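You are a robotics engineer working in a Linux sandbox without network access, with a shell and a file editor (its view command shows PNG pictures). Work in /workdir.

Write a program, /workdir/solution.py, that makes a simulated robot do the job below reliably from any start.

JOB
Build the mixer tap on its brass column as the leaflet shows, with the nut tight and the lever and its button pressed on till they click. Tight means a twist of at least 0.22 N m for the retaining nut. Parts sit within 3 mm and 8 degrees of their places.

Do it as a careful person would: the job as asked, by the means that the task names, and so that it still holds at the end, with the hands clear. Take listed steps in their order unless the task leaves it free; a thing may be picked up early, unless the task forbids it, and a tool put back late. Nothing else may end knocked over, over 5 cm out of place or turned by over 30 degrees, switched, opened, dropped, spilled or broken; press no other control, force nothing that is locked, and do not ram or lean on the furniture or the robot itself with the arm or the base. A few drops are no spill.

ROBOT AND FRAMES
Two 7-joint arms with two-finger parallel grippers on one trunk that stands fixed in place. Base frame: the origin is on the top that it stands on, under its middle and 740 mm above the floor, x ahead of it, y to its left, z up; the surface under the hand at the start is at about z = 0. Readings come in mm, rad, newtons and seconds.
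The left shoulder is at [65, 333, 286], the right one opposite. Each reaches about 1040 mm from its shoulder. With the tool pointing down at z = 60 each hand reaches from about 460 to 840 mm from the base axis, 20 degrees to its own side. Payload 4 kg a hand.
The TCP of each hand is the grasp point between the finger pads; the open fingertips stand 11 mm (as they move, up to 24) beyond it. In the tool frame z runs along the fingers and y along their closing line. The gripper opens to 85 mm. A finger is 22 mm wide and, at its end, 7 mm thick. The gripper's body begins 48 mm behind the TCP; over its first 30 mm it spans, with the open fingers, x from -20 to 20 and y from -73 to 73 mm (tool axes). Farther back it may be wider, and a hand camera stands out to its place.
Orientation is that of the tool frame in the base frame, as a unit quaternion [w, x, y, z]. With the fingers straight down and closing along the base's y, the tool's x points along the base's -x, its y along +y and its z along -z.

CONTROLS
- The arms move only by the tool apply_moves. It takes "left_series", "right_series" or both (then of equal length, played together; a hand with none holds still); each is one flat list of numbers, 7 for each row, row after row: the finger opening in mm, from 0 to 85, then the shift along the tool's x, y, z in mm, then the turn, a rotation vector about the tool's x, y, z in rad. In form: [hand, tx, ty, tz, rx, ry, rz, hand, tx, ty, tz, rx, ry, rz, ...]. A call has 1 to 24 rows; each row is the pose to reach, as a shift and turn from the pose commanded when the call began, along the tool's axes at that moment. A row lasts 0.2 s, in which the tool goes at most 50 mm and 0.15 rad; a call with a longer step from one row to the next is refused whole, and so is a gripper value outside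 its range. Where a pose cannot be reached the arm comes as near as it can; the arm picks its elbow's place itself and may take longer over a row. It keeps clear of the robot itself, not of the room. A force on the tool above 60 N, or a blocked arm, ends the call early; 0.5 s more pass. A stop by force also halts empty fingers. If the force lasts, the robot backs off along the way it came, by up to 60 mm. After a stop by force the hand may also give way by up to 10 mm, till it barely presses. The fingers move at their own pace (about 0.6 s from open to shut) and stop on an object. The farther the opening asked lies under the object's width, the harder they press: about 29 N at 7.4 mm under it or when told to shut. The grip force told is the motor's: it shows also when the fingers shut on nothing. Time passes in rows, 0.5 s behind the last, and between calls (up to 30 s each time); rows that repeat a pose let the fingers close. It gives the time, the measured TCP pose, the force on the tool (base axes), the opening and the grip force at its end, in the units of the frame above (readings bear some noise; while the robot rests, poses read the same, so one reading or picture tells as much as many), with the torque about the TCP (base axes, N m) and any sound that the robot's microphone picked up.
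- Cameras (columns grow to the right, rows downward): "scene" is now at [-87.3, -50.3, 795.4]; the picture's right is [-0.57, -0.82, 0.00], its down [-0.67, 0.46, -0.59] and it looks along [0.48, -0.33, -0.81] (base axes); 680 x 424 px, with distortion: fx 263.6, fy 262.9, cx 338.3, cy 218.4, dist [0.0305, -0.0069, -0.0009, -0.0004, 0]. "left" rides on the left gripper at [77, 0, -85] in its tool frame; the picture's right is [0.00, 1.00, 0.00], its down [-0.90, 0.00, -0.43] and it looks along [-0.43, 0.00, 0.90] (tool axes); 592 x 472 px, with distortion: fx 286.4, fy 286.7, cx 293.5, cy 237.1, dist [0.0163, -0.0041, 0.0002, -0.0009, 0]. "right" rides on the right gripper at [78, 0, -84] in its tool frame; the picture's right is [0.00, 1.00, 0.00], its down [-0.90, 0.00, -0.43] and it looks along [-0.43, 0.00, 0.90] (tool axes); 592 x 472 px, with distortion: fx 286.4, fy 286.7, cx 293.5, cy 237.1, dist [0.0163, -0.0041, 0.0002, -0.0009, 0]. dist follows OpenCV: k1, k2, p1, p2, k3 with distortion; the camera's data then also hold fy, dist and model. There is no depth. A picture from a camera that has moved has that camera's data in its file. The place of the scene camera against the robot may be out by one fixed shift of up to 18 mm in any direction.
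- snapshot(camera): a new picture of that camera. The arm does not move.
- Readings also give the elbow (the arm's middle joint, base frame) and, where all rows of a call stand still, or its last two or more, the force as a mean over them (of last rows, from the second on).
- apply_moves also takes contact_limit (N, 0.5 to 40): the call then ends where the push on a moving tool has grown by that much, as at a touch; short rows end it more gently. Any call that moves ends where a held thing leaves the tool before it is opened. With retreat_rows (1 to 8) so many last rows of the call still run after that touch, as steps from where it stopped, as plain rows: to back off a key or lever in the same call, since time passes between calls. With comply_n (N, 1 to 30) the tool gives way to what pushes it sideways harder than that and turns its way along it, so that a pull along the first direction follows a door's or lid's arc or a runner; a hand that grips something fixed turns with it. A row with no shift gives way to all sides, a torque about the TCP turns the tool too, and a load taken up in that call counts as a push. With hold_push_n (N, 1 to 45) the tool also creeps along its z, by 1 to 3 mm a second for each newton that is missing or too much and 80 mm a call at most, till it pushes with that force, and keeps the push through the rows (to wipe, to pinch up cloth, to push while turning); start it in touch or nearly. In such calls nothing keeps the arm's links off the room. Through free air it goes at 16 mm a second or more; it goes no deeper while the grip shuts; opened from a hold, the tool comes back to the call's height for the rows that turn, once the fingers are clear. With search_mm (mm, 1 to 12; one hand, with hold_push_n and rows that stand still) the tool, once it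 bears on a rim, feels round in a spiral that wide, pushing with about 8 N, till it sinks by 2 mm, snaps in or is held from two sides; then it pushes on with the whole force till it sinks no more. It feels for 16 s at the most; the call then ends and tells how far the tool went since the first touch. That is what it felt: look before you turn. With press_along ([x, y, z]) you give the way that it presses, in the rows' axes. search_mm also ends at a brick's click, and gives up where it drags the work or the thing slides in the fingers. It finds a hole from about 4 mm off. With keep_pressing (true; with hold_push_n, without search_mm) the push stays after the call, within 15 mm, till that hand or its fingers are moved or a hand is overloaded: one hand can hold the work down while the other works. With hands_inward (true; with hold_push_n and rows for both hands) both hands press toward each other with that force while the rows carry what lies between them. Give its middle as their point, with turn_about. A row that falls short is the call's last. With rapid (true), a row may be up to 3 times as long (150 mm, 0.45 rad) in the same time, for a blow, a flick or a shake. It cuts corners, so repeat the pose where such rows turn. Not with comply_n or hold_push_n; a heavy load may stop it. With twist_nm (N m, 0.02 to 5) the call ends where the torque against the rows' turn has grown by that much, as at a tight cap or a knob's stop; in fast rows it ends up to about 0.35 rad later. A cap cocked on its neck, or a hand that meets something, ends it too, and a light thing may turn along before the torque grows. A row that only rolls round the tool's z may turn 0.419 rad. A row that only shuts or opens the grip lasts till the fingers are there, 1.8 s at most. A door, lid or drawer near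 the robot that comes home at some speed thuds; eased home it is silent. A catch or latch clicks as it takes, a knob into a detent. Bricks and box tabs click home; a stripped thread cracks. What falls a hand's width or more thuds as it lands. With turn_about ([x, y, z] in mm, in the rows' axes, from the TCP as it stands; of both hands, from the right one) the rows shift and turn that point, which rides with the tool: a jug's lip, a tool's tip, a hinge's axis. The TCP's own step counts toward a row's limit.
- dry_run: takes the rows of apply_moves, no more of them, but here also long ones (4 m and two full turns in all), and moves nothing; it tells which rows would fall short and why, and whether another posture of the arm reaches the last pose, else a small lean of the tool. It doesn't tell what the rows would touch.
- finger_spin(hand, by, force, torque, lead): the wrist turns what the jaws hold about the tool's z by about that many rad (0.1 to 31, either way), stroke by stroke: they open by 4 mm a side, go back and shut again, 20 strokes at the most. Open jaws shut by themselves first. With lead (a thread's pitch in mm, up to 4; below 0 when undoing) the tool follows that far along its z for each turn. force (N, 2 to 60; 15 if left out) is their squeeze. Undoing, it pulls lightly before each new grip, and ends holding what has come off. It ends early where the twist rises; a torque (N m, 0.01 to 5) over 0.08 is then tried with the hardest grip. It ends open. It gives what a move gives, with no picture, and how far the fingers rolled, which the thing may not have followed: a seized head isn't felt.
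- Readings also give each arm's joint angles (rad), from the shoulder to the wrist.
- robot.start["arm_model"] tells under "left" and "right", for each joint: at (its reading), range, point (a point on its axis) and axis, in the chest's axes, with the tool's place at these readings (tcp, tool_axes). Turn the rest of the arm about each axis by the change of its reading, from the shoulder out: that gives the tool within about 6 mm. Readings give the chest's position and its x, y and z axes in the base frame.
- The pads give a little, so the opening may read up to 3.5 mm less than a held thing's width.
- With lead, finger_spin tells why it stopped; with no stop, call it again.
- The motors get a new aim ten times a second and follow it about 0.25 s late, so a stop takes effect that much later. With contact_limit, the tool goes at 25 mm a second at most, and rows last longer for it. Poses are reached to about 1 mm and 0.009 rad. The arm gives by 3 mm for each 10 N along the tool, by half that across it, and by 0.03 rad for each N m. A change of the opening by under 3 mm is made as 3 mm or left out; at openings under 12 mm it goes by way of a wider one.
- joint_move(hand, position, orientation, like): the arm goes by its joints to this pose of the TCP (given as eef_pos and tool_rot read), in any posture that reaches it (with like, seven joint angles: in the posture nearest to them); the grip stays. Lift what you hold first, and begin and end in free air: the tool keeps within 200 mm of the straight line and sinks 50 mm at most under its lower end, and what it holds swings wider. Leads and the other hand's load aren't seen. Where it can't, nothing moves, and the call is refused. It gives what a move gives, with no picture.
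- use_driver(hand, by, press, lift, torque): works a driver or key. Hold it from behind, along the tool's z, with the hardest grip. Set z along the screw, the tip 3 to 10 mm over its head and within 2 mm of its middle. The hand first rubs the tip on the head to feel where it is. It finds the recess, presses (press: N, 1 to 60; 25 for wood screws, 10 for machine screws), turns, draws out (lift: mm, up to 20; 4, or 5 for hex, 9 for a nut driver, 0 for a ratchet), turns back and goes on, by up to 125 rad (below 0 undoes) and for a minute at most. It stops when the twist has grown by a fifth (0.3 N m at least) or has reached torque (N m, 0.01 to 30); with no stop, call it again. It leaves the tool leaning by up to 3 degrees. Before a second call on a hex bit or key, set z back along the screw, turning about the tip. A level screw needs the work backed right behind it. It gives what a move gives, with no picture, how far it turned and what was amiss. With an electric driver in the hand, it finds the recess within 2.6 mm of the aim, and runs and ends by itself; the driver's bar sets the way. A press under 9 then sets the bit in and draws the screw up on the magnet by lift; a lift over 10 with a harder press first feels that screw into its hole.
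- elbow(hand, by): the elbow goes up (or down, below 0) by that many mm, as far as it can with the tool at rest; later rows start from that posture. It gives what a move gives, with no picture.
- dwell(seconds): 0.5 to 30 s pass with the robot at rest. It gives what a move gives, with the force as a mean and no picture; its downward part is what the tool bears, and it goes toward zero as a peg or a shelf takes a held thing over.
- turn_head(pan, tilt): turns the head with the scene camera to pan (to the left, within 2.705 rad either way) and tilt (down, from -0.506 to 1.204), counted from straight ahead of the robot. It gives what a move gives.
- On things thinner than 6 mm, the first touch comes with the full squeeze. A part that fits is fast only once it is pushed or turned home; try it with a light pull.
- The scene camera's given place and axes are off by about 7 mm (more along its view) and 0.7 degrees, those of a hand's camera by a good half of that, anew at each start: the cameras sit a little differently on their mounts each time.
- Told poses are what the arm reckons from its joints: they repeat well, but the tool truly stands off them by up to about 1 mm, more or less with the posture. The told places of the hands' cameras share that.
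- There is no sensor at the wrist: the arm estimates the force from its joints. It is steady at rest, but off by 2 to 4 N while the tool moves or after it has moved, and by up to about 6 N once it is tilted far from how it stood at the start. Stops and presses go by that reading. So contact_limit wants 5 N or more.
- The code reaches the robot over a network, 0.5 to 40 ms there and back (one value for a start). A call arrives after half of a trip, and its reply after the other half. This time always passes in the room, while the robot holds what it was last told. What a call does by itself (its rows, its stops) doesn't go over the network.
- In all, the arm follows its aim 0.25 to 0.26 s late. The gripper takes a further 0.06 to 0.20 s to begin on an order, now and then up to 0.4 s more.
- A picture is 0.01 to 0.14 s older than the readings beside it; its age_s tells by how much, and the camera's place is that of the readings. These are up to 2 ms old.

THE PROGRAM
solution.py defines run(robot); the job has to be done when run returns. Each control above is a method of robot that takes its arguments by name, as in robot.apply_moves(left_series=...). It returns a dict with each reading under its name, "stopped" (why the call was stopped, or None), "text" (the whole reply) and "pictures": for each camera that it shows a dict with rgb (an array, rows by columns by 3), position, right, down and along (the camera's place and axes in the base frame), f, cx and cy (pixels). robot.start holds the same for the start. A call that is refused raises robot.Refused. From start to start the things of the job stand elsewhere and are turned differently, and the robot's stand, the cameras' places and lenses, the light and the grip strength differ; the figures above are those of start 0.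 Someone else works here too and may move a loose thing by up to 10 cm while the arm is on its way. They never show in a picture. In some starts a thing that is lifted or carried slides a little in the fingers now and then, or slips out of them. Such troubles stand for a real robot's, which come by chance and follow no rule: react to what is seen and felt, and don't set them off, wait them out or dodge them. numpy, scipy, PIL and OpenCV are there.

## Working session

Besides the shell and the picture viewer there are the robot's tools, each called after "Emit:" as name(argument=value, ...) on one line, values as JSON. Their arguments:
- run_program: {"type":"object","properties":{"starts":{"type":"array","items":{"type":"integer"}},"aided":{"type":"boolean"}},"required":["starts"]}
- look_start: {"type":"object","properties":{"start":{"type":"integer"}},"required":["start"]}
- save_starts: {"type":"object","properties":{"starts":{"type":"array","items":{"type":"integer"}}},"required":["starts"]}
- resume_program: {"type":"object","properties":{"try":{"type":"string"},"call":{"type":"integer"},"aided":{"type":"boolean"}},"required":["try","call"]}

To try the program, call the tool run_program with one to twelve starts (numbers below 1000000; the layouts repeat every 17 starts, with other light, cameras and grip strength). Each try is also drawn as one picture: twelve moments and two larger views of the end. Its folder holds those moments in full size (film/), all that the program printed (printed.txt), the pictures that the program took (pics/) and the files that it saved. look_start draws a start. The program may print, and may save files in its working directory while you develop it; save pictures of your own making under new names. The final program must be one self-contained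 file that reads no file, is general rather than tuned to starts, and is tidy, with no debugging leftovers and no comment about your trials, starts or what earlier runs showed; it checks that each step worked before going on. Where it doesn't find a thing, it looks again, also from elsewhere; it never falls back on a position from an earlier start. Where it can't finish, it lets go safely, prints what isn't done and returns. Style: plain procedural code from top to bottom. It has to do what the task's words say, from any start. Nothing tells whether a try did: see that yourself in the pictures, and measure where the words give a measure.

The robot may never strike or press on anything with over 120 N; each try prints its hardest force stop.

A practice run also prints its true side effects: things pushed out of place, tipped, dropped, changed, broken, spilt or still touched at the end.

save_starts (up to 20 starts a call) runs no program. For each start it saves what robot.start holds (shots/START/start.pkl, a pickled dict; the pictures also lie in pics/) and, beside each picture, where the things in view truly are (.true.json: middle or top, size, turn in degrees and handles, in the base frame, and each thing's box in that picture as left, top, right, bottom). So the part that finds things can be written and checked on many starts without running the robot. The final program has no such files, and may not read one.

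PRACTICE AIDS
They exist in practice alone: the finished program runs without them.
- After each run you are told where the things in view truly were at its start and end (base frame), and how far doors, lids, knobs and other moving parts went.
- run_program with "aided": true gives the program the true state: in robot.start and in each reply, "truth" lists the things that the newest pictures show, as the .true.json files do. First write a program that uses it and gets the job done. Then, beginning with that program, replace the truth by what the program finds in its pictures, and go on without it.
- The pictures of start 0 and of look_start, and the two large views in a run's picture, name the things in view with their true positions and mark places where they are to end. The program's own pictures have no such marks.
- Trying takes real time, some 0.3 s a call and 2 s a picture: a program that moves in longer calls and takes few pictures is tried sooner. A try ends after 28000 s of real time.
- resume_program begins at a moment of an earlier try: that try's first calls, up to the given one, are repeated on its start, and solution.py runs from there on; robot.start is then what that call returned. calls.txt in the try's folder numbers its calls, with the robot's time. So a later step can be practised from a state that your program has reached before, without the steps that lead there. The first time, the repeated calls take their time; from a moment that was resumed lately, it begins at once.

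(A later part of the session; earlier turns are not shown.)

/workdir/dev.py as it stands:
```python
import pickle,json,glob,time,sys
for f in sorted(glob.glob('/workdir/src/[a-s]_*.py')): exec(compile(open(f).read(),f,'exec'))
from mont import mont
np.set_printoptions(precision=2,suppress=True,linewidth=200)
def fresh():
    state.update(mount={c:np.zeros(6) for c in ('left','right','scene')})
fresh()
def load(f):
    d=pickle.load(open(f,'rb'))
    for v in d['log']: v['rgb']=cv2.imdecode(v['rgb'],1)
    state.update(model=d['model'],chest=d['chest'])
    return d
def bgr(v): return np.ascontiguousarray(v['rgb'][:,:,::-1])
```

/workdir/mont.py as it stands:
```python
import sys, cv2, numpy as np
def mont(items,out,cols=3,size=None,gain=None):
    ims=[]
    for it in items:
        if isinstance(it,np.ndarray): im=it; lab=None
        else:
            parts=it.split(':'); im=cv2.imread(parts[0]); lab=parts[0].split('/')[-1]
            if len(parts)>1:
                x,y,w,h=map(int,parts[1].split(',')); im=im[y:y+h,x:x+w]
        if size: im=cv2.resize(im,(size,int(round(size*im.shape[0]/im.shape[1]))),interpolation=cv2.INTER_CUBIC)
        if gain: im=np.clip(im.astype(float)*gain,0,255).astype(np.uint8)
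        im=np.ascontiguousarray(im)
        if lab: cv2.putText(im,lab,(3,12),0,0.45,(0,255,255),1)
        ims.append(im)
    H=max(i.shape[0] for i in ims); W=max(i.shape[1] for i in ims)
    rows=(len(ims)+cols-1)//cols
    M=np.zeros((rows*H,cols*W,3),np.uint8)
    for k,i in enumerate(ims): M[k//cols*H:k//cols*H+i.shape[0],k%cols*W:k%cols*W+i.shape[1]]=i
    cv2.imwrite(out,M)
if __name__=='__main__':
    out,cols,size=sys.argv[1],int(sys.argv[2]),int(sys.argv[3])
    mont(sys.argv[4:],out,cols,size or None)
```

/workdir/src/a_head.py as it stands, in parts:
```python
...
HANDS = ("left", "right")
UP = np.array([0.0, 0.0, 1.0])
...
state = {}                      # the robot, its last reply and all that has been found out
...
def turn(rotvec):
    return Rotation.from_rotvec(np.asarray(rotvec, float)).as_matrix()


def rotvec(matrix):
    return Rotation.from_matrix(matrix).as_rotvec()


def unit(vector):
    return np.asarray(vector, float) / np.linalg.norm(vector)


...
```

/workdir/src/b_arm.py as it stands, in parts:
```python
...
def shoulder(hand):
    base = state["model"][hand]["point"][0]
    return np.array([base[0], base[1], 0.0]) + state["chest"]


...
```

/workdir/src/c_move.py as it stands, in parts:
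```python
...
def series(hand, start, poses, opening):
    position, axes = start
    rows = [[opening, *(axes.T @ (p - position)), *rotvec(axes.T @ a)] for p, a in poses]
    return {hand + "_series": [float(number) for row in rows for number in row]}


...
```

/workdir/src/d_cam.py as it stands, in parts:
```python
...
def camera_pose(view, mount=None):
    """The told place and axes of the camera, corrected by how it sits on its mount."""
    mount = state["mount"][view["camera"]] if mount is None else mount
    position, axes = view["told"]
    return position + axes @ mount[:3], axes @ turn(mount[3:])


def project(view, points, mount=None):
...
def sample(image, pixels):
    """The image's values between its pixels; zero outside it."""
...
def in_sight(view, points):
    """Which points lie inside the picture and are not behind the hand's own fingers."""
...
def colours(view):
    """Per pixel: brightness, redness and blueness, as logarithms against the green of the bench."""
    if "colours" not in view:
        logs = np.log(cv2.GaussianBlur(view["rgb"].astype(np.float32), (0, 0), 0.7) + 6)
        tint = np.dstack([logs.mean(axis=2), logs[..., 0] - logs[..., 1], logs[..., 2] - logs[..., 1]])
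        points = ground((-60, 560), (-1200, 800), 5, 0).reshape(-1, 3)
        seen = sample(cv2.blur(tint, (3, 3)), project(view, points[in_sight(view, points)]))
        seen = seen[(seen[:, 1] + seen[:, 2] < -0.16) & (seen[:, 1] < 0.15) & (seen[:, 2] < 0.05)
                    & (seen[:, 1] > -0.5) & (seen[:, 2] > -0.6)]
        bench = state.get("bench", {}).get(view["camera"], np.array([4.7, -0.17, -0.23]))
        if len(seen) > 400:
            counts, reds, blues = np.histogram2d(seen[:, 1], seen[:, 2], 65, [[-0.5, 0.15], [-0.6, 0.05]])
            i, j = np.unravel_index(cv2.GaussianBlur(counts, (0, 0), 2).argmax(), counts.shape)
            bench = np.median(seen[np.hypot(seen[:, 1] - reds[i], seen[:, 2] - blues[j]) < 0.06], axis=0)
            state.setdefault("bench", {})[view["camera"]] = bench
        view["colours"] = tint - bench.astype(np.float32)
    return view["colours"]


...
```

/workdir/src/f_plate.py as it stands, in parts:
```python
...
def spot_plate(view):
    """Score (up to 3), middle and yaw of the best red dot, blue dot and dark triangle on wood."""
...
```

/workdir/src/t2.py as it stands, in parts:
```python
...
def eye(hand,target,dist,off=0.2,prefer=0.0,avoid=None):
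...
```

```bash
cd /workdir
python3 - <<'EOF'
s=open('src/c_move.py').read()
s=s.replace("""    rows = [[opening, *(axes.T @ (p - position)), *rotvec(axes.T @ a)] for p, a in poses]
""","""    rows, twist = [], np.zeros(3)
    for row_position, row_axes in poses:
        short = rotvec(axes.T @ row_axes)
        long = short - 2 * np.pi * short / max(np.linalg.norm(short), 1e-9)
        twist = long if np.linalg.norm(long - twist) < np.linalg.norm(short - twist) else short
        rows.append([opening, *(axes.T @ (row_position - position)), *twist])
""")
open('src/c_move.py','w').write(s)
EOF
cat > src/e_fit.py <<'EOF'

# ---------------------------------------------------------------- fitting outlines to pictures
# An outline is an array with a row for each edge point: the point, the edge's direction, and the change of colour
# (red, green, blue) that is expected across the edge, from its right side to its left; zero stands for any change.

ANY = (0, 0, 0)


def edge_rows(points, directions, change):
    points = np.asarray(points, float)
    return np.hstack([points, np.broadcast_to(directions, points.shape), np.broadcast_to(change, points.shape)])


def circle(radius, height, change=ANY, middle=(0, 0), count=48):
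    """A level circle; change is the colour inside it less that outside it."""
    angles = np.arange(count) * 2 * np.pi / count
    cos, sin = np.cos(angles), np.sin(angles)
    points = np.column_stack([middle[0] + radius * cos, middle[1] + radius * sin, np.full(count, height)])
    return edge_rows(points, np.column_stack([-sin, cos, 0 * cos]), change)


def stroke(start, end, change=ANY, count=8):
    return edge_rows(np.linspace(start, end, count), unit(np.subtract(end, start)), change)


def behind(points, eye, radius, low, high):
    """Which points an upright cylinder about the z axis hides from the eye."""
    along = eye - points
    rise = np.where(np.abs(along[:, 2]) < 1e-6, 1e-6, along[:, 2])
    enter, leave = np.sort([(low - points[:, 2]) / rise, (high - points[:, 2]) / rise], axis=0)
    enter, leave = np.maximum(enter, 0), np.minimum(leave, 1)
    nearest = -np.sum(points[:, :2] * along[:, :2], axis=1) / np.maximum(np.sum(along[:, :2] ** 2, axis=1), 1e-9)
    gap = np.linalg.norm(points[:, :2] + along[:, :2] * np.clip(nearest, enter, leave)[:, None], axis=1)
    return (leave > enter + 1e-6) & (gap < radius)


def shades(view):
    """The picture, smoothed a little and scaled so that the bench reads 1 in every colour."""
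    if "shades" not in view:
        colours(view)
        level, red, blue = view["bench"]
        bench = np.exp(level - (red + blue) / 3 + np.array([red, 0, blue]))
        view["shades"] = ((cv2.GaussianBlur(view["rgb"].astype(np.float32), (0, 0), 0.8) + 6) / bench).astype(np.float32)
    return view["shades"]


def edge_strength(steps, change):
    """How well colour steps across an edge agree with the expected change."""
    size = np.linalg.norm(change, axis=-1)
    matched = np.sum(steps * change, axis=-1) / np.maximum(size, 1e-9)
    return np.where(size > 0, np.maximum(matched, 0), np.linalg.norm(steps, axis=-1))


def left_of(pixels, ahead):
    """Unit vectors across an edge in the picture, toward its left side."""
    along = ahead - pixels
    along /= np.maximum(np.linalg.norm(along, axis=-1, keepdims=True), 1e-9)
    return np.stack([along[..., 1], -along[..., 0]], axis=-1)


def find_edges(view, pixels, normals, change, reach):
    """For each edge point, the offset along its normal of the best edge within reach, and that edge's strength."""
    offsets = np.arange(-reach - 1.5, reach + 1.6, 0.5)
    profile = sample(shades(view), pixels[:, None] + normals[:, None] * offsets[None, :, None])
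    strength = edge_strength(profile[:, 4:] - profile[:, :-4], change[:, None])
    offsets = offsets[2:-2]
    is_top = (strength[:, 1:-1] >= strength[:, :-2]) & (strength[:, 1:-1] > strength[:, 2:])
    liking = np.sqrt(strength[:, 1:-1]) * is_top * np.exp(-0.5 * (offsets[1:-1] / reach) ** 2)
    rows, best = np.arange(len(pixels)), liking.argmax(axis=1) + 1
    before, top, after = strength[rows, best - 1], strength[rows, best], strength[rows, best + 1]
    fraction = np.clip(0.5 * (after - before) / np.maximum(2 * top - before - after, 1e-6), -0.5, 0.5)
    return offsets[best] + 0.5 * fraction, top * (liking.max(axis=1) > 0)


def fit(views, outline, placed, guess, reaches, prior=None):
    """Fits numbers so that an outline lies on the edges in the pictures.

    placed(numbers, view) gives the outline's position and axes and the camera's mount; outline(eye) gives the edges
    seen from a place in the outline's own frame. Returns the numbers and the share of edge points that were met.
    """
    numbers = np.array(guess, float)

    def pixels_of(values, view, points):
        position, axes, mount = placed(values, view)
        return project(view, position + points @ axes.T, mount)

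    def misses(values):
        parts = [weight * np.sum((pixels_of(values, view, points) - found) * normals, axis=1)
                 for view, points, found, normals, weight in edges]
        return np.concatenate(parts)

    for reach in reaches:
        edges = []
        for view in views:
            position, axes, mount = placed(numbers, view)
            rows = outline(axes.T @ (camera_pose(view, mount)[0] - position))
            rows = rows[in_sight(view, position + rows[:, :3] @ axes.T)]
            if len(rows):
                pixels = pixels_of(numbers, view, rows[:, :3])
                normals = left_of(pixels, pixels_of(numbers, view, rows[:, :3] + 0.1 * rows[:, 3:6]))
                offsets, strength = find_edges(view, pixels, normals, rows[:, 6:], reach)
                weight = np.clip((strength - 0.04) / 0.12, 0, 1)
                edges.append((view, rows[:, :3], pixels + normals * offsets[:, None], normals, weight))
        if sum(len(edge[1]) for edge in edges) < 12:
            return numbers, 0.0
        for _ in range(4):
            miss = misses(numbers)
            trust = 1 / (1 + (miss / max(0.4, reach / 4)) ** 2)
            slope = np.column_stack([(misses(numbers + 1e-4 * step) - miss) / 1e-4 for step in np.eye(len(numbers))])
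            stiffness = 1e-6 + (0 if prior is None else 1 / np.square(prior)) * np.ones(len(numbers))
            numbers -= np.linalg.solve(slope.T @ (trust[:, None] * slope) + np.diag(stiffness),
                                       slope.T @ (trust * miss) + stiffness * (numbers - guess))
    weight = np.concatenate([edge[4] for edge in edges])
    state['dbg_edges'], state['dbg_miss'] = edges, misses(numbers) #DBG
    return numbers, float(np.mean((np.abs(misses(numbers)) < 0.9 * weight) & (weight > 0.2)))

EOF
python3 - <<'EOF'
s=open('/workdir/src/d_cam.py').read()
s=s.replace("""        view["colours"] = tint - bench.astype(np.float32)""","""        view["bench"], view["colours"] = bench, tint - bench.astype(np.float32)""")
open('/workdir/src/d_cam.py','w').write(s)
s=open('/workdir/dev.py').read()
s+='''
RUNS=sorted(glob.glob('/workdir/runs/00[89]_*/data.pkl'),key=lambda f:int(f.split('start')[1].split('/')[0]))
def draw(v,pts,size=400,margin=20,extra=None,box=None):
    px=project(v,pts); 
    if box is None:
        c=(px.max(0)+px.min(0))/2; r=(px.max(0)-px.min(0)).max()/2+margin
    else: c,r=box
    k=size/(2*r); M=np.array([[k,0,size/2-k*c[0]],[0,k,size/2-k*c[1]]])
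    im=cv2.warpAffine(np.clip(shades(v)[:,:,::-1]*[100,120,100],0,255).astype(np.uint8),M,(size,size),flags=cv2.INTER_CUBIC)
    for p in px@M[:,:2].T+M[:,2]: cv2.circle(im,(int(p[0]*8),int(p[1]*8)),8,(255,0,255),-1,cv2.LINE_AA,3)
    if extra is not None:
        for p in extra@M[:,:2].T+M[:,2]: cv2.circle(im,(int(p[0]*8),int(p[1]*8)),8,(0,255,255),-1,cv2.LINE_AA,3)
    return im
'''
open('/workdir/dev.py','w').write(s)
EOF
cat > t_cal.py <<'EOF'
exec(open('dev.py').read())
RED,BLUE,DARK=(0,-1,-0.2),(-1,-0.3,0.8),(-1,-0.6,-0.2)
def mk(span,r,tip,base,half):
    def outline(eye):
        c=[[tip,0,0],[base,-half,0],[base,half,0]]
        rows=np.vstack([circle(r,0,RED,(0,span),24),circle(r,0,BLUE,(0,-span),24)]+[stroke(c[i],c[(i+1)%3],DARK,8)[2:-2] for i in range(3)])
        return rows[~behind(rows[:,:3],eye,25,0,82)]
    return outline
for f in RUNS[:6]:
    d=load(f); fresh()
    for h in HANDS:
        views=[v for v in d['log'] if v['tag']=='cal' and v['camera']==h]
        if not views: continue
        sc,m,yaw=max((spot_plate(v) for v in views),key=lambda a:a[0])
        ol=mk(52.5,9,-50,-33,7)
        per=[]
        for v in views:
            s,m1,y1=spot_plate(v)
            x,q=fit([v],ol,lambda x,v:(np.array([x[0],x[1],20]),turn(x[2]*UP),None),[m1[0],m1[1],yaw],(8,5,3))
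            per.append((s,q,*x))
        pl=lambda x,v:(np.array([x[0],x[1],20]),turn(x[2]*UP),x[3:9])
        m=np.mean([p[2:] for p in per[:4]],0)
        t=time.time()
        x,q=fit(views,ol,pl,[*m,0,0,0,0,0,0],(12,8,5,3,2),prior=[99,99,9,5,5,5,.02,.02,.02])
        print(f[-17:-9],h,sc,x[:3],x[3:6],np.degrees(x[6:]),round(q,2),round(np.std(state['dbg_miss']),2),round(time.time()-t,1))
        if f==RUNS[0]:
            print(np.array(per))
            state['mount'][h]=x[3:]
            ims=[]
            for e in state['dbg_edges']:
                ims.append(draw(e[0],pl(x,0)[0]+e[1]@pl(x,0)[1].T,440,30))
            mont(ims,'v/a.png',4)
EOF
python3 t_cal.py
```

```text
_start17 right 2.9999208450317383 [ 384.72 -384.17    0.  ] [-1.45 -5.34  4.12] [-0.52 -0.18 -0.17] 0.66 0.75 0.1
[[   3.      0.4   386.37 -381.93    0.  ]
 [   2.      0.78  381.91 -382.87    0.  ]
 [   2.57    0.58  381.94 -387.49   -0.  ]
 [   2.      0.77  386.85 -384.75    0.  ]
 [   2.93    0.56  381.94 -387.46    0.  ]
 [   2.73    0.56  381.53 -387.91    0.01]
 [   3.      0.67  381.95 -387.16    0.  ]]
_start18 left 2.9986801147460938 [334.04 114.39   0.  ] [-2.44 -9.21  4.78] [-1.05  0.58 -0.42] 0.55 0.84 0.1
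_start18 right 2.99981427192688 [335.48 115.1   -0.  ] [ 3.2  -3.48 -0.31] [-0.52 -0.05  0.46] 0.55 0.81 0.1
_start19 left 2.9999732971191406 [ 384.32 -135.76    0.  ] [ 1.71 -4.23  1.96] [-0.71 -0.3   0.13] 0.62 0.84 0.1
_start19 right 2.999711275100708 [ 386.35 -136.15    0.01] [ 0.75 -5.25 -2.63] [-1.19  0.32 -0.08] 0.66 0.79 0.1
_start20 right 2.9898571968078613 [ 385.99 -483.76   -0.01] [-0.37 -2.84  8.48] [-0.78  0.01  0.67] 0.57 0.79 0.1
_start21 left 2.9998087882995605 [384.79 -36.97  -0.  ] [-0.23 -4.17  6.59] [-0.65  0.34 -0.03] 0.64 0.83 0.1
_start21 right 2.999713897705078 [386.62 -35.37   0.  ] [ 0.24 -2.54  0.28] [-0.61  0.49 -0.3 ] 0.61 0.8 0.1
_start22 right 2.9877982139587402 [ 384.08 -436.15    0.  ] [ 2.73 -2.67  6.83] [-1.3   0.79  0.08] 0.66 0.83 0.1
```

View /workdir/v/a.png

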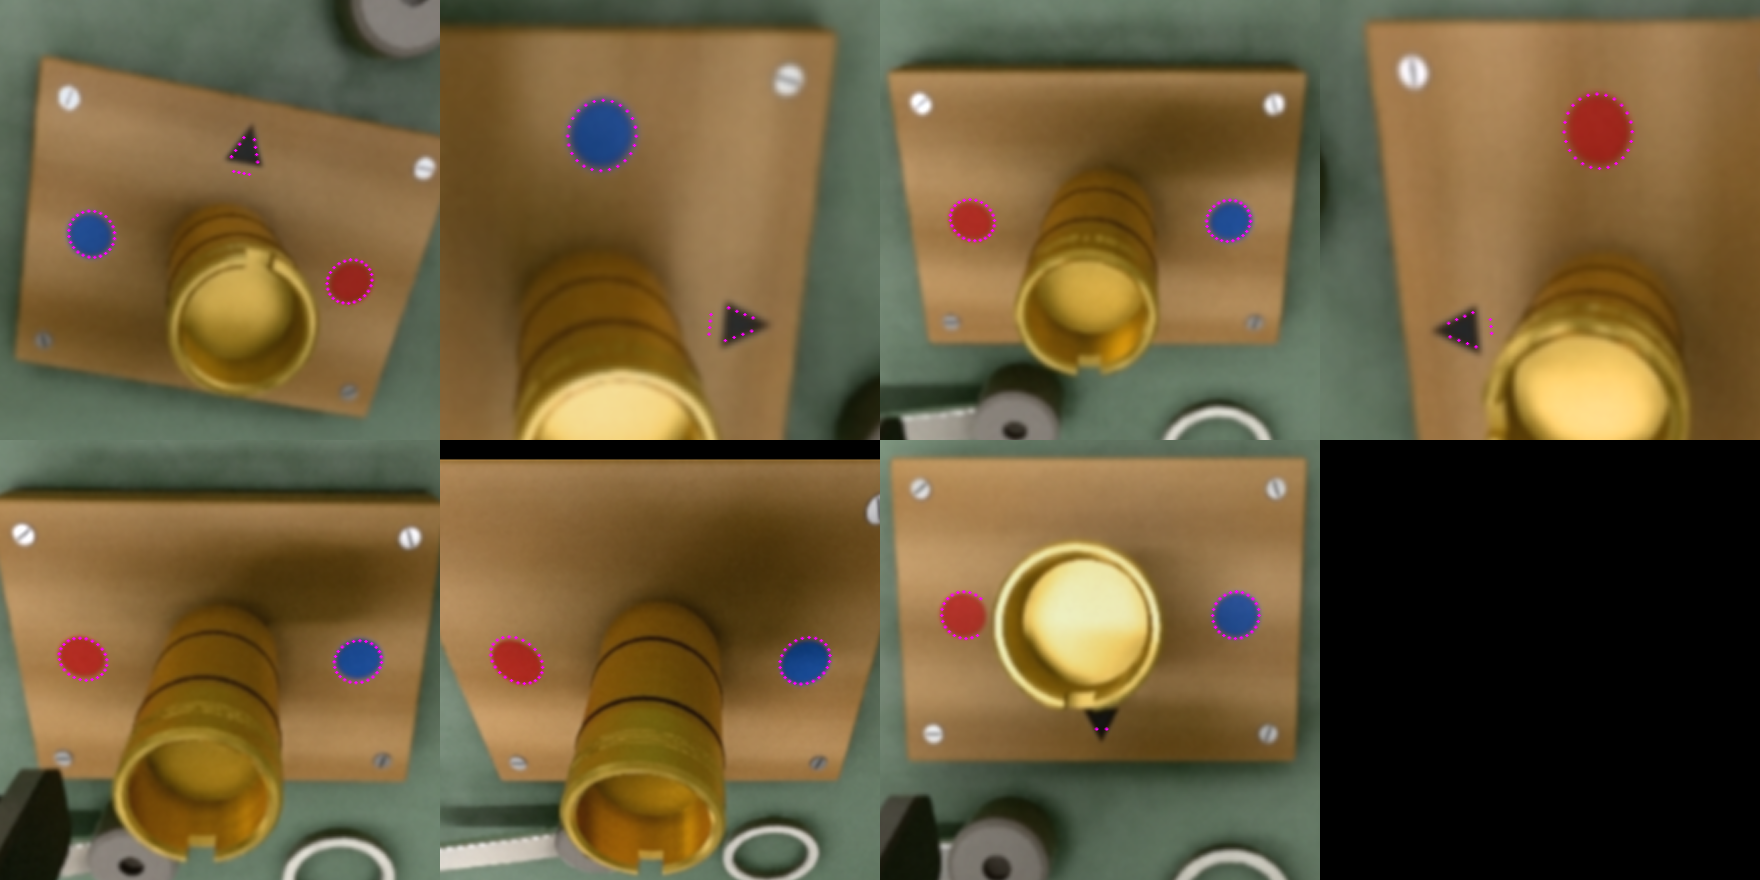

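```bash
cd /workdir; cat >> dev.py <<'EOF'
from scipy.optimize import least_squares
def geofit(views,outline,placed,guess,reaches,prior):
    """outline(x,eye)->(rows,visible); everything may depend on x"""
    x=np.array(guess,float); guess=x.copy(); prior=np.array(prior,float)
    for reach in reaches:
        E=[]
        for v in views:
            p,A,m=placed(x,v); eye=A.T@(camera_pose(v,m)[0]-p)
            rows,vis=outline(x,eye); vis=vis&in_sight(v,p+rows[:,:3]@A.T)
            if not vis.any(): continue
            r=rows[vis]; px=project(v,p+r[:,:3]@A.T,m); n=left_of(px,project(v,p+(r[:,:3]+0.1*r[:,3:6])@A.T,m))
            o,s=find_edges(v,px,n,r[:,6:],reach); E.append((v,eye,vis,px+n*o[:,None],n,np.clip((s-0.04)/0.12,0,1)))
        def res(x):
            out=[]
            for v,eye,vis,f,n,w in E:
                p,A,m=placed(x,v); r=outline(x,eye)[0][vis]
                out.append(w*np.sum((project(v,p+r[:,:3]@A.T,m)-f)*n,1))
            return np.concatenate(out+[(x-guess)/prior*0.3])
        s=least_squares(res,x,loss='cauchy',f_scale=max(0.4,reach/4),x_scale=prior,max_nfev=12); x=s.x
    r=s.fun[:-len(x)]
    return x,float(np.median(np.abs(r))),E
EOF
cat > t_cal.py <<'EOF'
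exec(open('dev.py').read())
RED,BLUE,DARK=(0,-1,-0.2),(-1,-0.3,0.8),(-1,-0.6,-0.2)
def outline(x,eye):
    span,r,tip,base,half,z,sx,sy,sr,sz=x[9:]
    c=[[tip,0,z],[base,-half,z],[base,half,z]]
    rows=np.vstack([circle(r,z,RED,(0,span),24),circle(r,z,BLUE,(0,-span),24)]+[stroke(c[i],c[(i+1)%3],DARK,8)[2:-2] for i in range(3)]+[circle(sr,sz,(0,0.4,1),(a*sx,b*sy),12) for a in (-1,1) for b in (-1,1)])
    return rows,~behind(rows[:,:3],eye,25,0,82)
G=[]
for f in RUNS[:12]:
    d=load(f); fresh()
    for h in HANDS:
        views=[v for v in d['log'] if v['tag']=='cal' and v['camera']==h]
        if not views: continue
        m=np.mean([spot_plate(v)[1] for v in views[:4]],0)
        pl=lambda x,v:(np.array([x[0],x[1],20]),turn(x[2]*UP),x[3:9])
        x,q,E=geofit(views,outline,pl,[m[0]+1,m[1]+1,0,0,0,0,0,0,0,52.5,8.5,-52,-37,7,0,47,66.5,4.3,0.5],(12,8,5,3,2),[99,99,9,5,5,5,.02,.02,.02]+[3]*10)
        print(f[-16:-9],h[0],x[:2],np.degrees(x[2]).round(1),x[3:6],np.degrees(x[6:9]),x[9:],round(q,2)); G.append(x[9:])
print(np.mean(G,0),np.std(G,0))
EOF
python3 t_cal.py
```

```text
start17 r [ 384.5  -383.88] 0.1 [-0.92 -2.1   0.44] [ 0.11 -0.28 -0.19] [ 53.94   8.7  -51.2  -37.52   7.12  -0.33  47.95  67.87   3.67   0.39] 0.12
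start18 l [334.14 114.59] 0.1 [-2.39 -4.27  0.17] [-0.15  0.55 -0.39] [ 53.99   8.67 -51.53 -37.6    6.95   1.07  47.97  67.92   3.71   1.83] 0.14
start18 r [335.65 115.33] 0.0 [ 3.93 -1.18 -4.27] [-0.04 -0.17  0.34] [ 54.19   8.68 -51.62 -37.8    6.88  -1.28  48.17  68.26   3.73  -0.56] 0.13
start19 l [ 384.49 -135.37] -0.0 [ 1.52  1.15 -2.17] [ 0.29 -0.26  0.26] [ 53.93   8.77 -51.42 -37.43   7.36   0.93  47.94  67.89   3.64   1.66] 0.13
start19 r [ 386.76 -135.67] 0.3 [ 0.81 -3.34 -6.5 ] [-0.77  0.32  0.01] [ 54.14   8.87 -51.65 -37.55   7.53  -1.78  48.13  68.2    3.6   -0.87] 0.18
start20 r [ 386.17 -483.84] -0.2 [0.5  0.45 5.22] [-0.13 -0.14  0.46] [ 53.81   8.67 -51.12 -37.47   7.16   0.1   47.83  67.77   3.68   1.08] 0.15
start21 l [384.85 -36.78] -0.1 [0.17 0.52 2.93] [ 0.27  0.29 -0.11] [ 53.91   8.77 -51.51 -37.43   7.3    0.38  47.95  67.85   3.63   1.2 ] 0.16
start21 r [386.77 -35.09] 0.0 [ 0.54  0.99 -3.35] [ 0.07  0.46 -0.34] [ 53.94   8.65 -51.2  -37.6    6.96  -0.17  47.96  67.86   3.73   0.56] 0.18
start22 r [ 384.02 -435.69] 0.2 [3.72 1.56 3.  ] [-0.46  0.62  0.  ] [ 54.06   8.82 -51.63 -37.46   7.4   -0.29  48.04  68.01   3.63   0.39] 0.13
start23 l [385.35  65.4 ] 0.2 [ 3.5   0.46 -5.63] [-0.29  0.08 -0.32] [ 53.88   8.64 -51.46 -37.7    6.67   0.45  47.93  67.81   3.71   1.41] 0.19
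start23 r [384.25  65.97] 0.0 [-1.96  2.08 -4.8 ] [0.01 0.28 0.32] [ 53.93   8.81 -51.46 -37.34   7.36  -0.03  47.89  67.84   3.57   0.72] 0.12
start24 l [384.6  65.6] 0.1 [ 5.63  1.63 -5.24] [ 0.04 -0.11  0.03] [ 53.91   8.63 -51.04 -37.65   7.03   0.96  47.88  67.85   3.72   1.83] 0.14
start24 r [383.53  64.8 ] 0.1 [ 2.26 -3.75  9.66] [ 0.3  -0.29 -0.05] [ 54.01   8.81 -51.65 -37.45   7.35  -0.47  47.99  67.98   3.6    0.24] 0.12
start25 r [ 383.66 -435.18] -0.0 [-0.4  -3.33  4.04] [-0.06  0.41  0.19] [ 53.78   8.72 -51.28 -37.43   7.16  -0.36  47.86  67.77   3.63   0.22] 0.15
start26 r [ 384.46 -535.54] -0.1 [-2.77 -3.13 -3.88] [-0.08  0.29  0.54] [ 54.     8.79 -51.6  -37.52   7.21  -0.2   48.01  67.99   3.71   0.49] 0.14
start27 r [ 385.53 -386.37] -0.1 [ 1.11  1.01 -4.96] [ 0.19  0.32 -0.05] [ 54.19   8.77 -51.61 -37.71   7.18  -0.49  48.14  68.22   3.65   0.19] 0.15
start28 l [385.86  64.32] -0.1 [ 3.15 -1.72  4.64] [ 0.25 -0.2   0.4 ] [ 54.18   8.78 -51.5  -37.65   7.25   0.63  48.15  68.22   3.7    1.22] 0.15
start28 r [383.66  64.43] -0.0 [-2.86  0.47  0.16] [ 0.2  -0.07 -0.13] [ 54.25   8.84 -51.65 -37.73   7.31  -0.05  48.18  68.22   3.62   0.67] 0.18
[ 54.     8.75 -51.45 -37.56   7.18  -0.05  48.    67.97   3.66   0.7 ] [0.13 0.07 0.19 0.13 0.21 0.72 0.11 0.17 0.05 0.73]
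```

```bash
cd /workdir && ls && ls src && cat src/a_head.py src/b_arm.py src/c_move.py
```

```text
dev.py
lib0.py
main0.py
mont.py
pics
runs
shots
solution.py
src
start0
t_cal.py
t_col.py
t_geo.py
t_kin.py
t_pl.py
v
a_head.py
b_arm.py
c_move.py
d_cam.py
e_fit.py
f_plate.py
t1.py
t2.py
"""Builds the mixer tap on its brass column. Lengths are in mm, angles in rad, forces in N."""
import cv2
import numpy as np
from scipy.optimize import least_squares
from scipy.spatial.transform import Rotation

HANDS = ("left", "right")
UP = np.array([0.0, 0.0, 1.0])
WRIST = 309.5                   # from the wrist's middle to the TCP
UPPER_ARM, FOREARM = 420.8, 314.3

state = {}                      # the robot, its last reply and all that has been found out


class Trouble(Exception):
    """A step did not work out."""


# ---------------------------------------------------------------- geometry

def turn(rotvec):
    return Rotation.from_rotvec(np.asarray(rotvec, float)).as_matrix()


def rotvec(matrix):
    return Rotation.from_matrix(matrix).as_rotvec()


def unit(vector):
    return np.asarray(vector, float) / np.linalg.norm(vector)


def wrap(angle):
    return (angle + np.pi) % (2 * np.pi) - np.pi


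def heading(angle):
    return np.array([np.cos(angle), np.sin(angle), 0.0])


def bearing(vector):
    return float(np.arctan2(vector[1], vector[0]))


def down(yaw, lean=0.0):
    """Tool axes with the fingers down and the camera toward yaw; lean tips the wrist toward the camera."""
    return turn(yaw * UP) @ turn([0, lean, 0]) @ np.diag([1.0, -1.0, -1.0])


# ---------------------------------------------------------------- the arms

def pose(hand):
    w, x, y, z = state["reply"][hand + "_tool_rot"]
    return np.array(state["reply"][hand + "_eef_pos"], float), Rotation.from_quat([x, y, z, w]).as_matrix()


def joints(hand):
    return np.array(state["reply"][hand + "_joint angles"], float)


def shoulder(hand):
    base = state["model"][hand]["point"][0]
    return np.array([base[0], base[1], 0.0]) + state["chest"]


def forward(hand, angles):
    """Tool position and axes, and the joints' points and axes, for seven joint angles."""
    model = state["model"][hand]
    steps = Rotation.from_rotvec(np.array(model["axis"]) * (angles - model["at"])[:, None]).as_matrix()
    axes, shift, points, directions = np.eye(3), state["chest"], [], []
    for point, axis, step in zip(np.array(model["point"]), np.array(model["axis"]), steps):
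        points.append(axes @ point + shift)
        directions.append(axes @ axis)
        axes = axes @ step
        shift = points[-1] - axes @ point
    tool = axes @ np.array(model["tool_axes"]).T
    return axes @ model["tcp"] + shift, tool, np.array(points), np.array(directions)


def posture(hand, position, axes):
    """Joint angles with the elbow straight above the line from shoulder to wrist, or None if out of reach."""
    reach = position - WRIST * axes[:, 2] - shoulder(hand)
    span = np.linalg.norm(reach)
    if not 252 < span < 715:
        return None
    side = 1 if hand == "right" else -1
    bend = np.arccos((span ** 2 - UPPER_ARM ** 2 - FOREARM ** 2) / (2 * UPPER_ARM * FOREARM))
    raised = np.arccos(reach[2] / span) - np.arcsin(FOREARM * np.sin(bend) / span)
    roll = wrap(bearing(axes[:, 0]) - bearing(reach))
    angles = np.array([side * bearing(reach), raised, 0, bend, 0, np.pi - raised - bend, side * roll])
    free = [0, 1, 3, 4, 5, 6]
    for _ in range(25):
        tcp, tool, points, directions = forward(hand, angles)
        error = np.concatenate([(position - tcp) / 300, rotvec(axes @ tool.T)])
        if np.linalg.norm(error) < 2e-3:
            angles = wrap(angles)
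            limits = np.array(state["model"][hand]["range"])
            inside = (angles > limits[:, 0] + 0.03) & (angles < limits[:, 1] - 0.03)
            return angles if inside.all() else None
        slope = np.vstack([np.cross(directions, tcp - points).T / 300, directions.T])[:, free]
        step = np.linalg.solve(slope.T @ slope + 1e-4 * np.eye(6), slope.T @ error)
        angles[free] += step / max(1.0, np.abs(step).max() / 0.5)
    return None


def call(name, **arguments):
    """Uses one control of the robot and keeps its reply."""
    reply = getattr(state["robot"], name)(**arguments)
    if "t" in reply:
        state["reply"] = reply
    return reply


def series(hand, start, poses, opening):
    position, axes = start
    rows, twist = [], np.zeros(3)
    for row_position, row_axes in poses:
        short = rotvec(axes.T @ row_axes)
        long = short - 2 * np.pi * short / max(np.linalg.norm(short), 1e-9)
        twist = long if np.linalg.norm(long - twist) < np.linalg.norm(short - twist) else short
        rows.append([opening, *(axes.T @ (row_position - position)), *twist])
    return {hand + "_series": [float(number) for row in rows for number in row]}


def follow(hand, poses, opening=None, **options):
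    """Plays a list of tool poses, in as many calls as it takes. Returns why it was stopped, or None."""
    if opening is not None:
        state["opening"][hand] = opening
    start = pose(hand)
    for first in range(0, len(poses), 20):
        chunk = poses[first:first + 20]
        reply = call("apply_moves", **series(hand, start, chunk, state["opening"][hand]), **options)
        if reply["stopped"]:
            return reply["stopped"]
        start = chunk[-1]
    return None


def line(start, end, step=35.0):
    twist = rotvec(start[1].T @ end[1])
    count = int(np.ceil(max(np.linalg.norm(end[0] - start[0]) / step, np.linalg.norm(twist) / 0.13, 1)))
    return [(start[0] + (end[0] - start[0]) * part, start[1] @ turn(twist * part))
            for part in np.arange(1, count + 1) / count]


def move(hand, position, axes=None, opening=None, step=35.0, **options):
    """Moves the tool along a straight line."""
    start = pose(hand)
    end = (np.asarray(position, float), start[1] if axes is None else axes)
    return follow(hand, line(start, end, step), opening, **options)


def reposture(hand, position, axes):
    """Goes to a pose by the joints, ending with the elbow up."""
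    x, y, z, w = Rotation.from_matrix(axes).as_quat()
    angles = posture(hand, position, axes)
    if angles is None:
        raise Trouble("the %s arm cannot reach %s" % (hand, np.round(position)))
    try:
        call("joint_move", hand=hand, position=[float(v) for v in position], orientation=[w, x, y, z],
             like=[float(v) for v in angles])
    except state["robot"].Refused as refusal:
        raise Trouble("the %s arm found no way: %s" % (hand, refusal))


def polar(hand, position, axes):
    """A pose as wrist place (from the shoulder), roll against the arm's plane, and the remaining lean."""
    reach = position - WRIST * axes[:, 2] - shoulder(hand)
    lean = np.cross(-UP, axes[:, 2])
    lean = lean * np.arccos(np.clip(-axes[2, 2], -1, 1)) / max(np.linalg.norm(lean), 1e-9)
    yaw = bearing((turn(-lean) @ axes)[:, 0])
    return reach, wrap(yaw - bearing(reach)), turn(-yaw * UP) @ lean


def swing(hand, start, end):
    """Poses from start to end that keep the wrist off the shoulder and the last joint off its stop."""
    (reach0, roll0, lean0), (reach1, roll1, lean1) = polar(hand, *start), polar(hand, *end)
    if np.linalg.norm(start[0] - pose(hand)[0]) < 400 and abs(roll0) > 2.2:
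        told = joints(hand)[6] * (1 if hand == "right" else -1)
        roll0 = told + wrap(roll0 - told) if abs(told) > 1.6 else roll0
    radius0, radius1 = np.hypot(*reach0[:2]), np.hypot(*reach1[:2])
    dense = []
    for part in np.linspace(0, 1, 300):
        azimuth = bearing(reach0) + part * (bearing(reach1) - bearing(reach0))
        chord = reach0 + part * (reach1 - reach0)
        radius = max(chord @ heading(azimuth), min(radius0 + part * (radius1 - radius0), 300))
        yaw = azimuth + roll0 + part * (roll1 - roll0)
        axes = turn(yaw * UP) @ turn(lean0 + part * (lean1 - lean0)) @ down(0)
        dense.append((shoulder(hand) + radius * heading(azimuth) + chord[2] * UP + WRIST * axes[:, 2], axes))
    poses, last = [], dense[0]
    for here in dense[1:-1]:
        if np.linalg.norm(here[0] - last[0]) > 32 or np.linalg.norm(rotvec(last[1].T @ here[1])) > 0.115:
            poses.append(here)
            last = here
    return poses + [end]


def route(hand, start, end, height):
    """Up to the given height, across, and down to the end."""
    over_start = (start[0] + UP * max(height - start[0][2], 0), start[1])
    over_end = (end[0] + UP * max(height - end[0][2], 0), end[1])
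    return line(start, over_start) + swing(hand, over_start, over_end) + line(over_end, end)


def in_reach(hand, poses):
    """Asks the robot whether the arm can follow these poses from where it is."""
    picks = np.unique(np.linspace(0, len(poses) - 1, 24).round().astype(int))
    try:
        reply = call("dry_run", **series(hand, pose(hand), [poses[i] for i in picks], state["opening"][hand]))
    except state["robot"].Refused as refusal:
        print('REFUSED',str(refusal)[:100]) #DBG
        return False
    if "fall short" in reply["text"]: print(reply['text'][:140]) #DBG
    return "fall short" not in reply["text"]


def travel(hand, position, axes, height, opening=None):
    """Goes to a pose by way of the given height; by the joints where the tool's own way is not open."""
    end = (np.asarray(position, float), axes)
    poses = route(hand, pose(hand), end, height)
    if not in_reach(hand, poses):
        start = pose(hand)[0]
        move(hand, start + UP * max(height + 30 - start[2], 0))
        over_end = end[0] + UP * max(height + 30 - end[0][2], 0)
        reposture(hand, over_end, axes)
        poses = line(pose(hand), end)
    stop = follow(hand, poses, opening)
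    if stop:
        raise Trouble("the %s arm was stopped on its way: %s" % (hand, stop))


def home(hand):
    position = shoulder(hand) * [1, 1, 0] + [300, 0, 330]
    travel(hand, position, down(0), 300)
```

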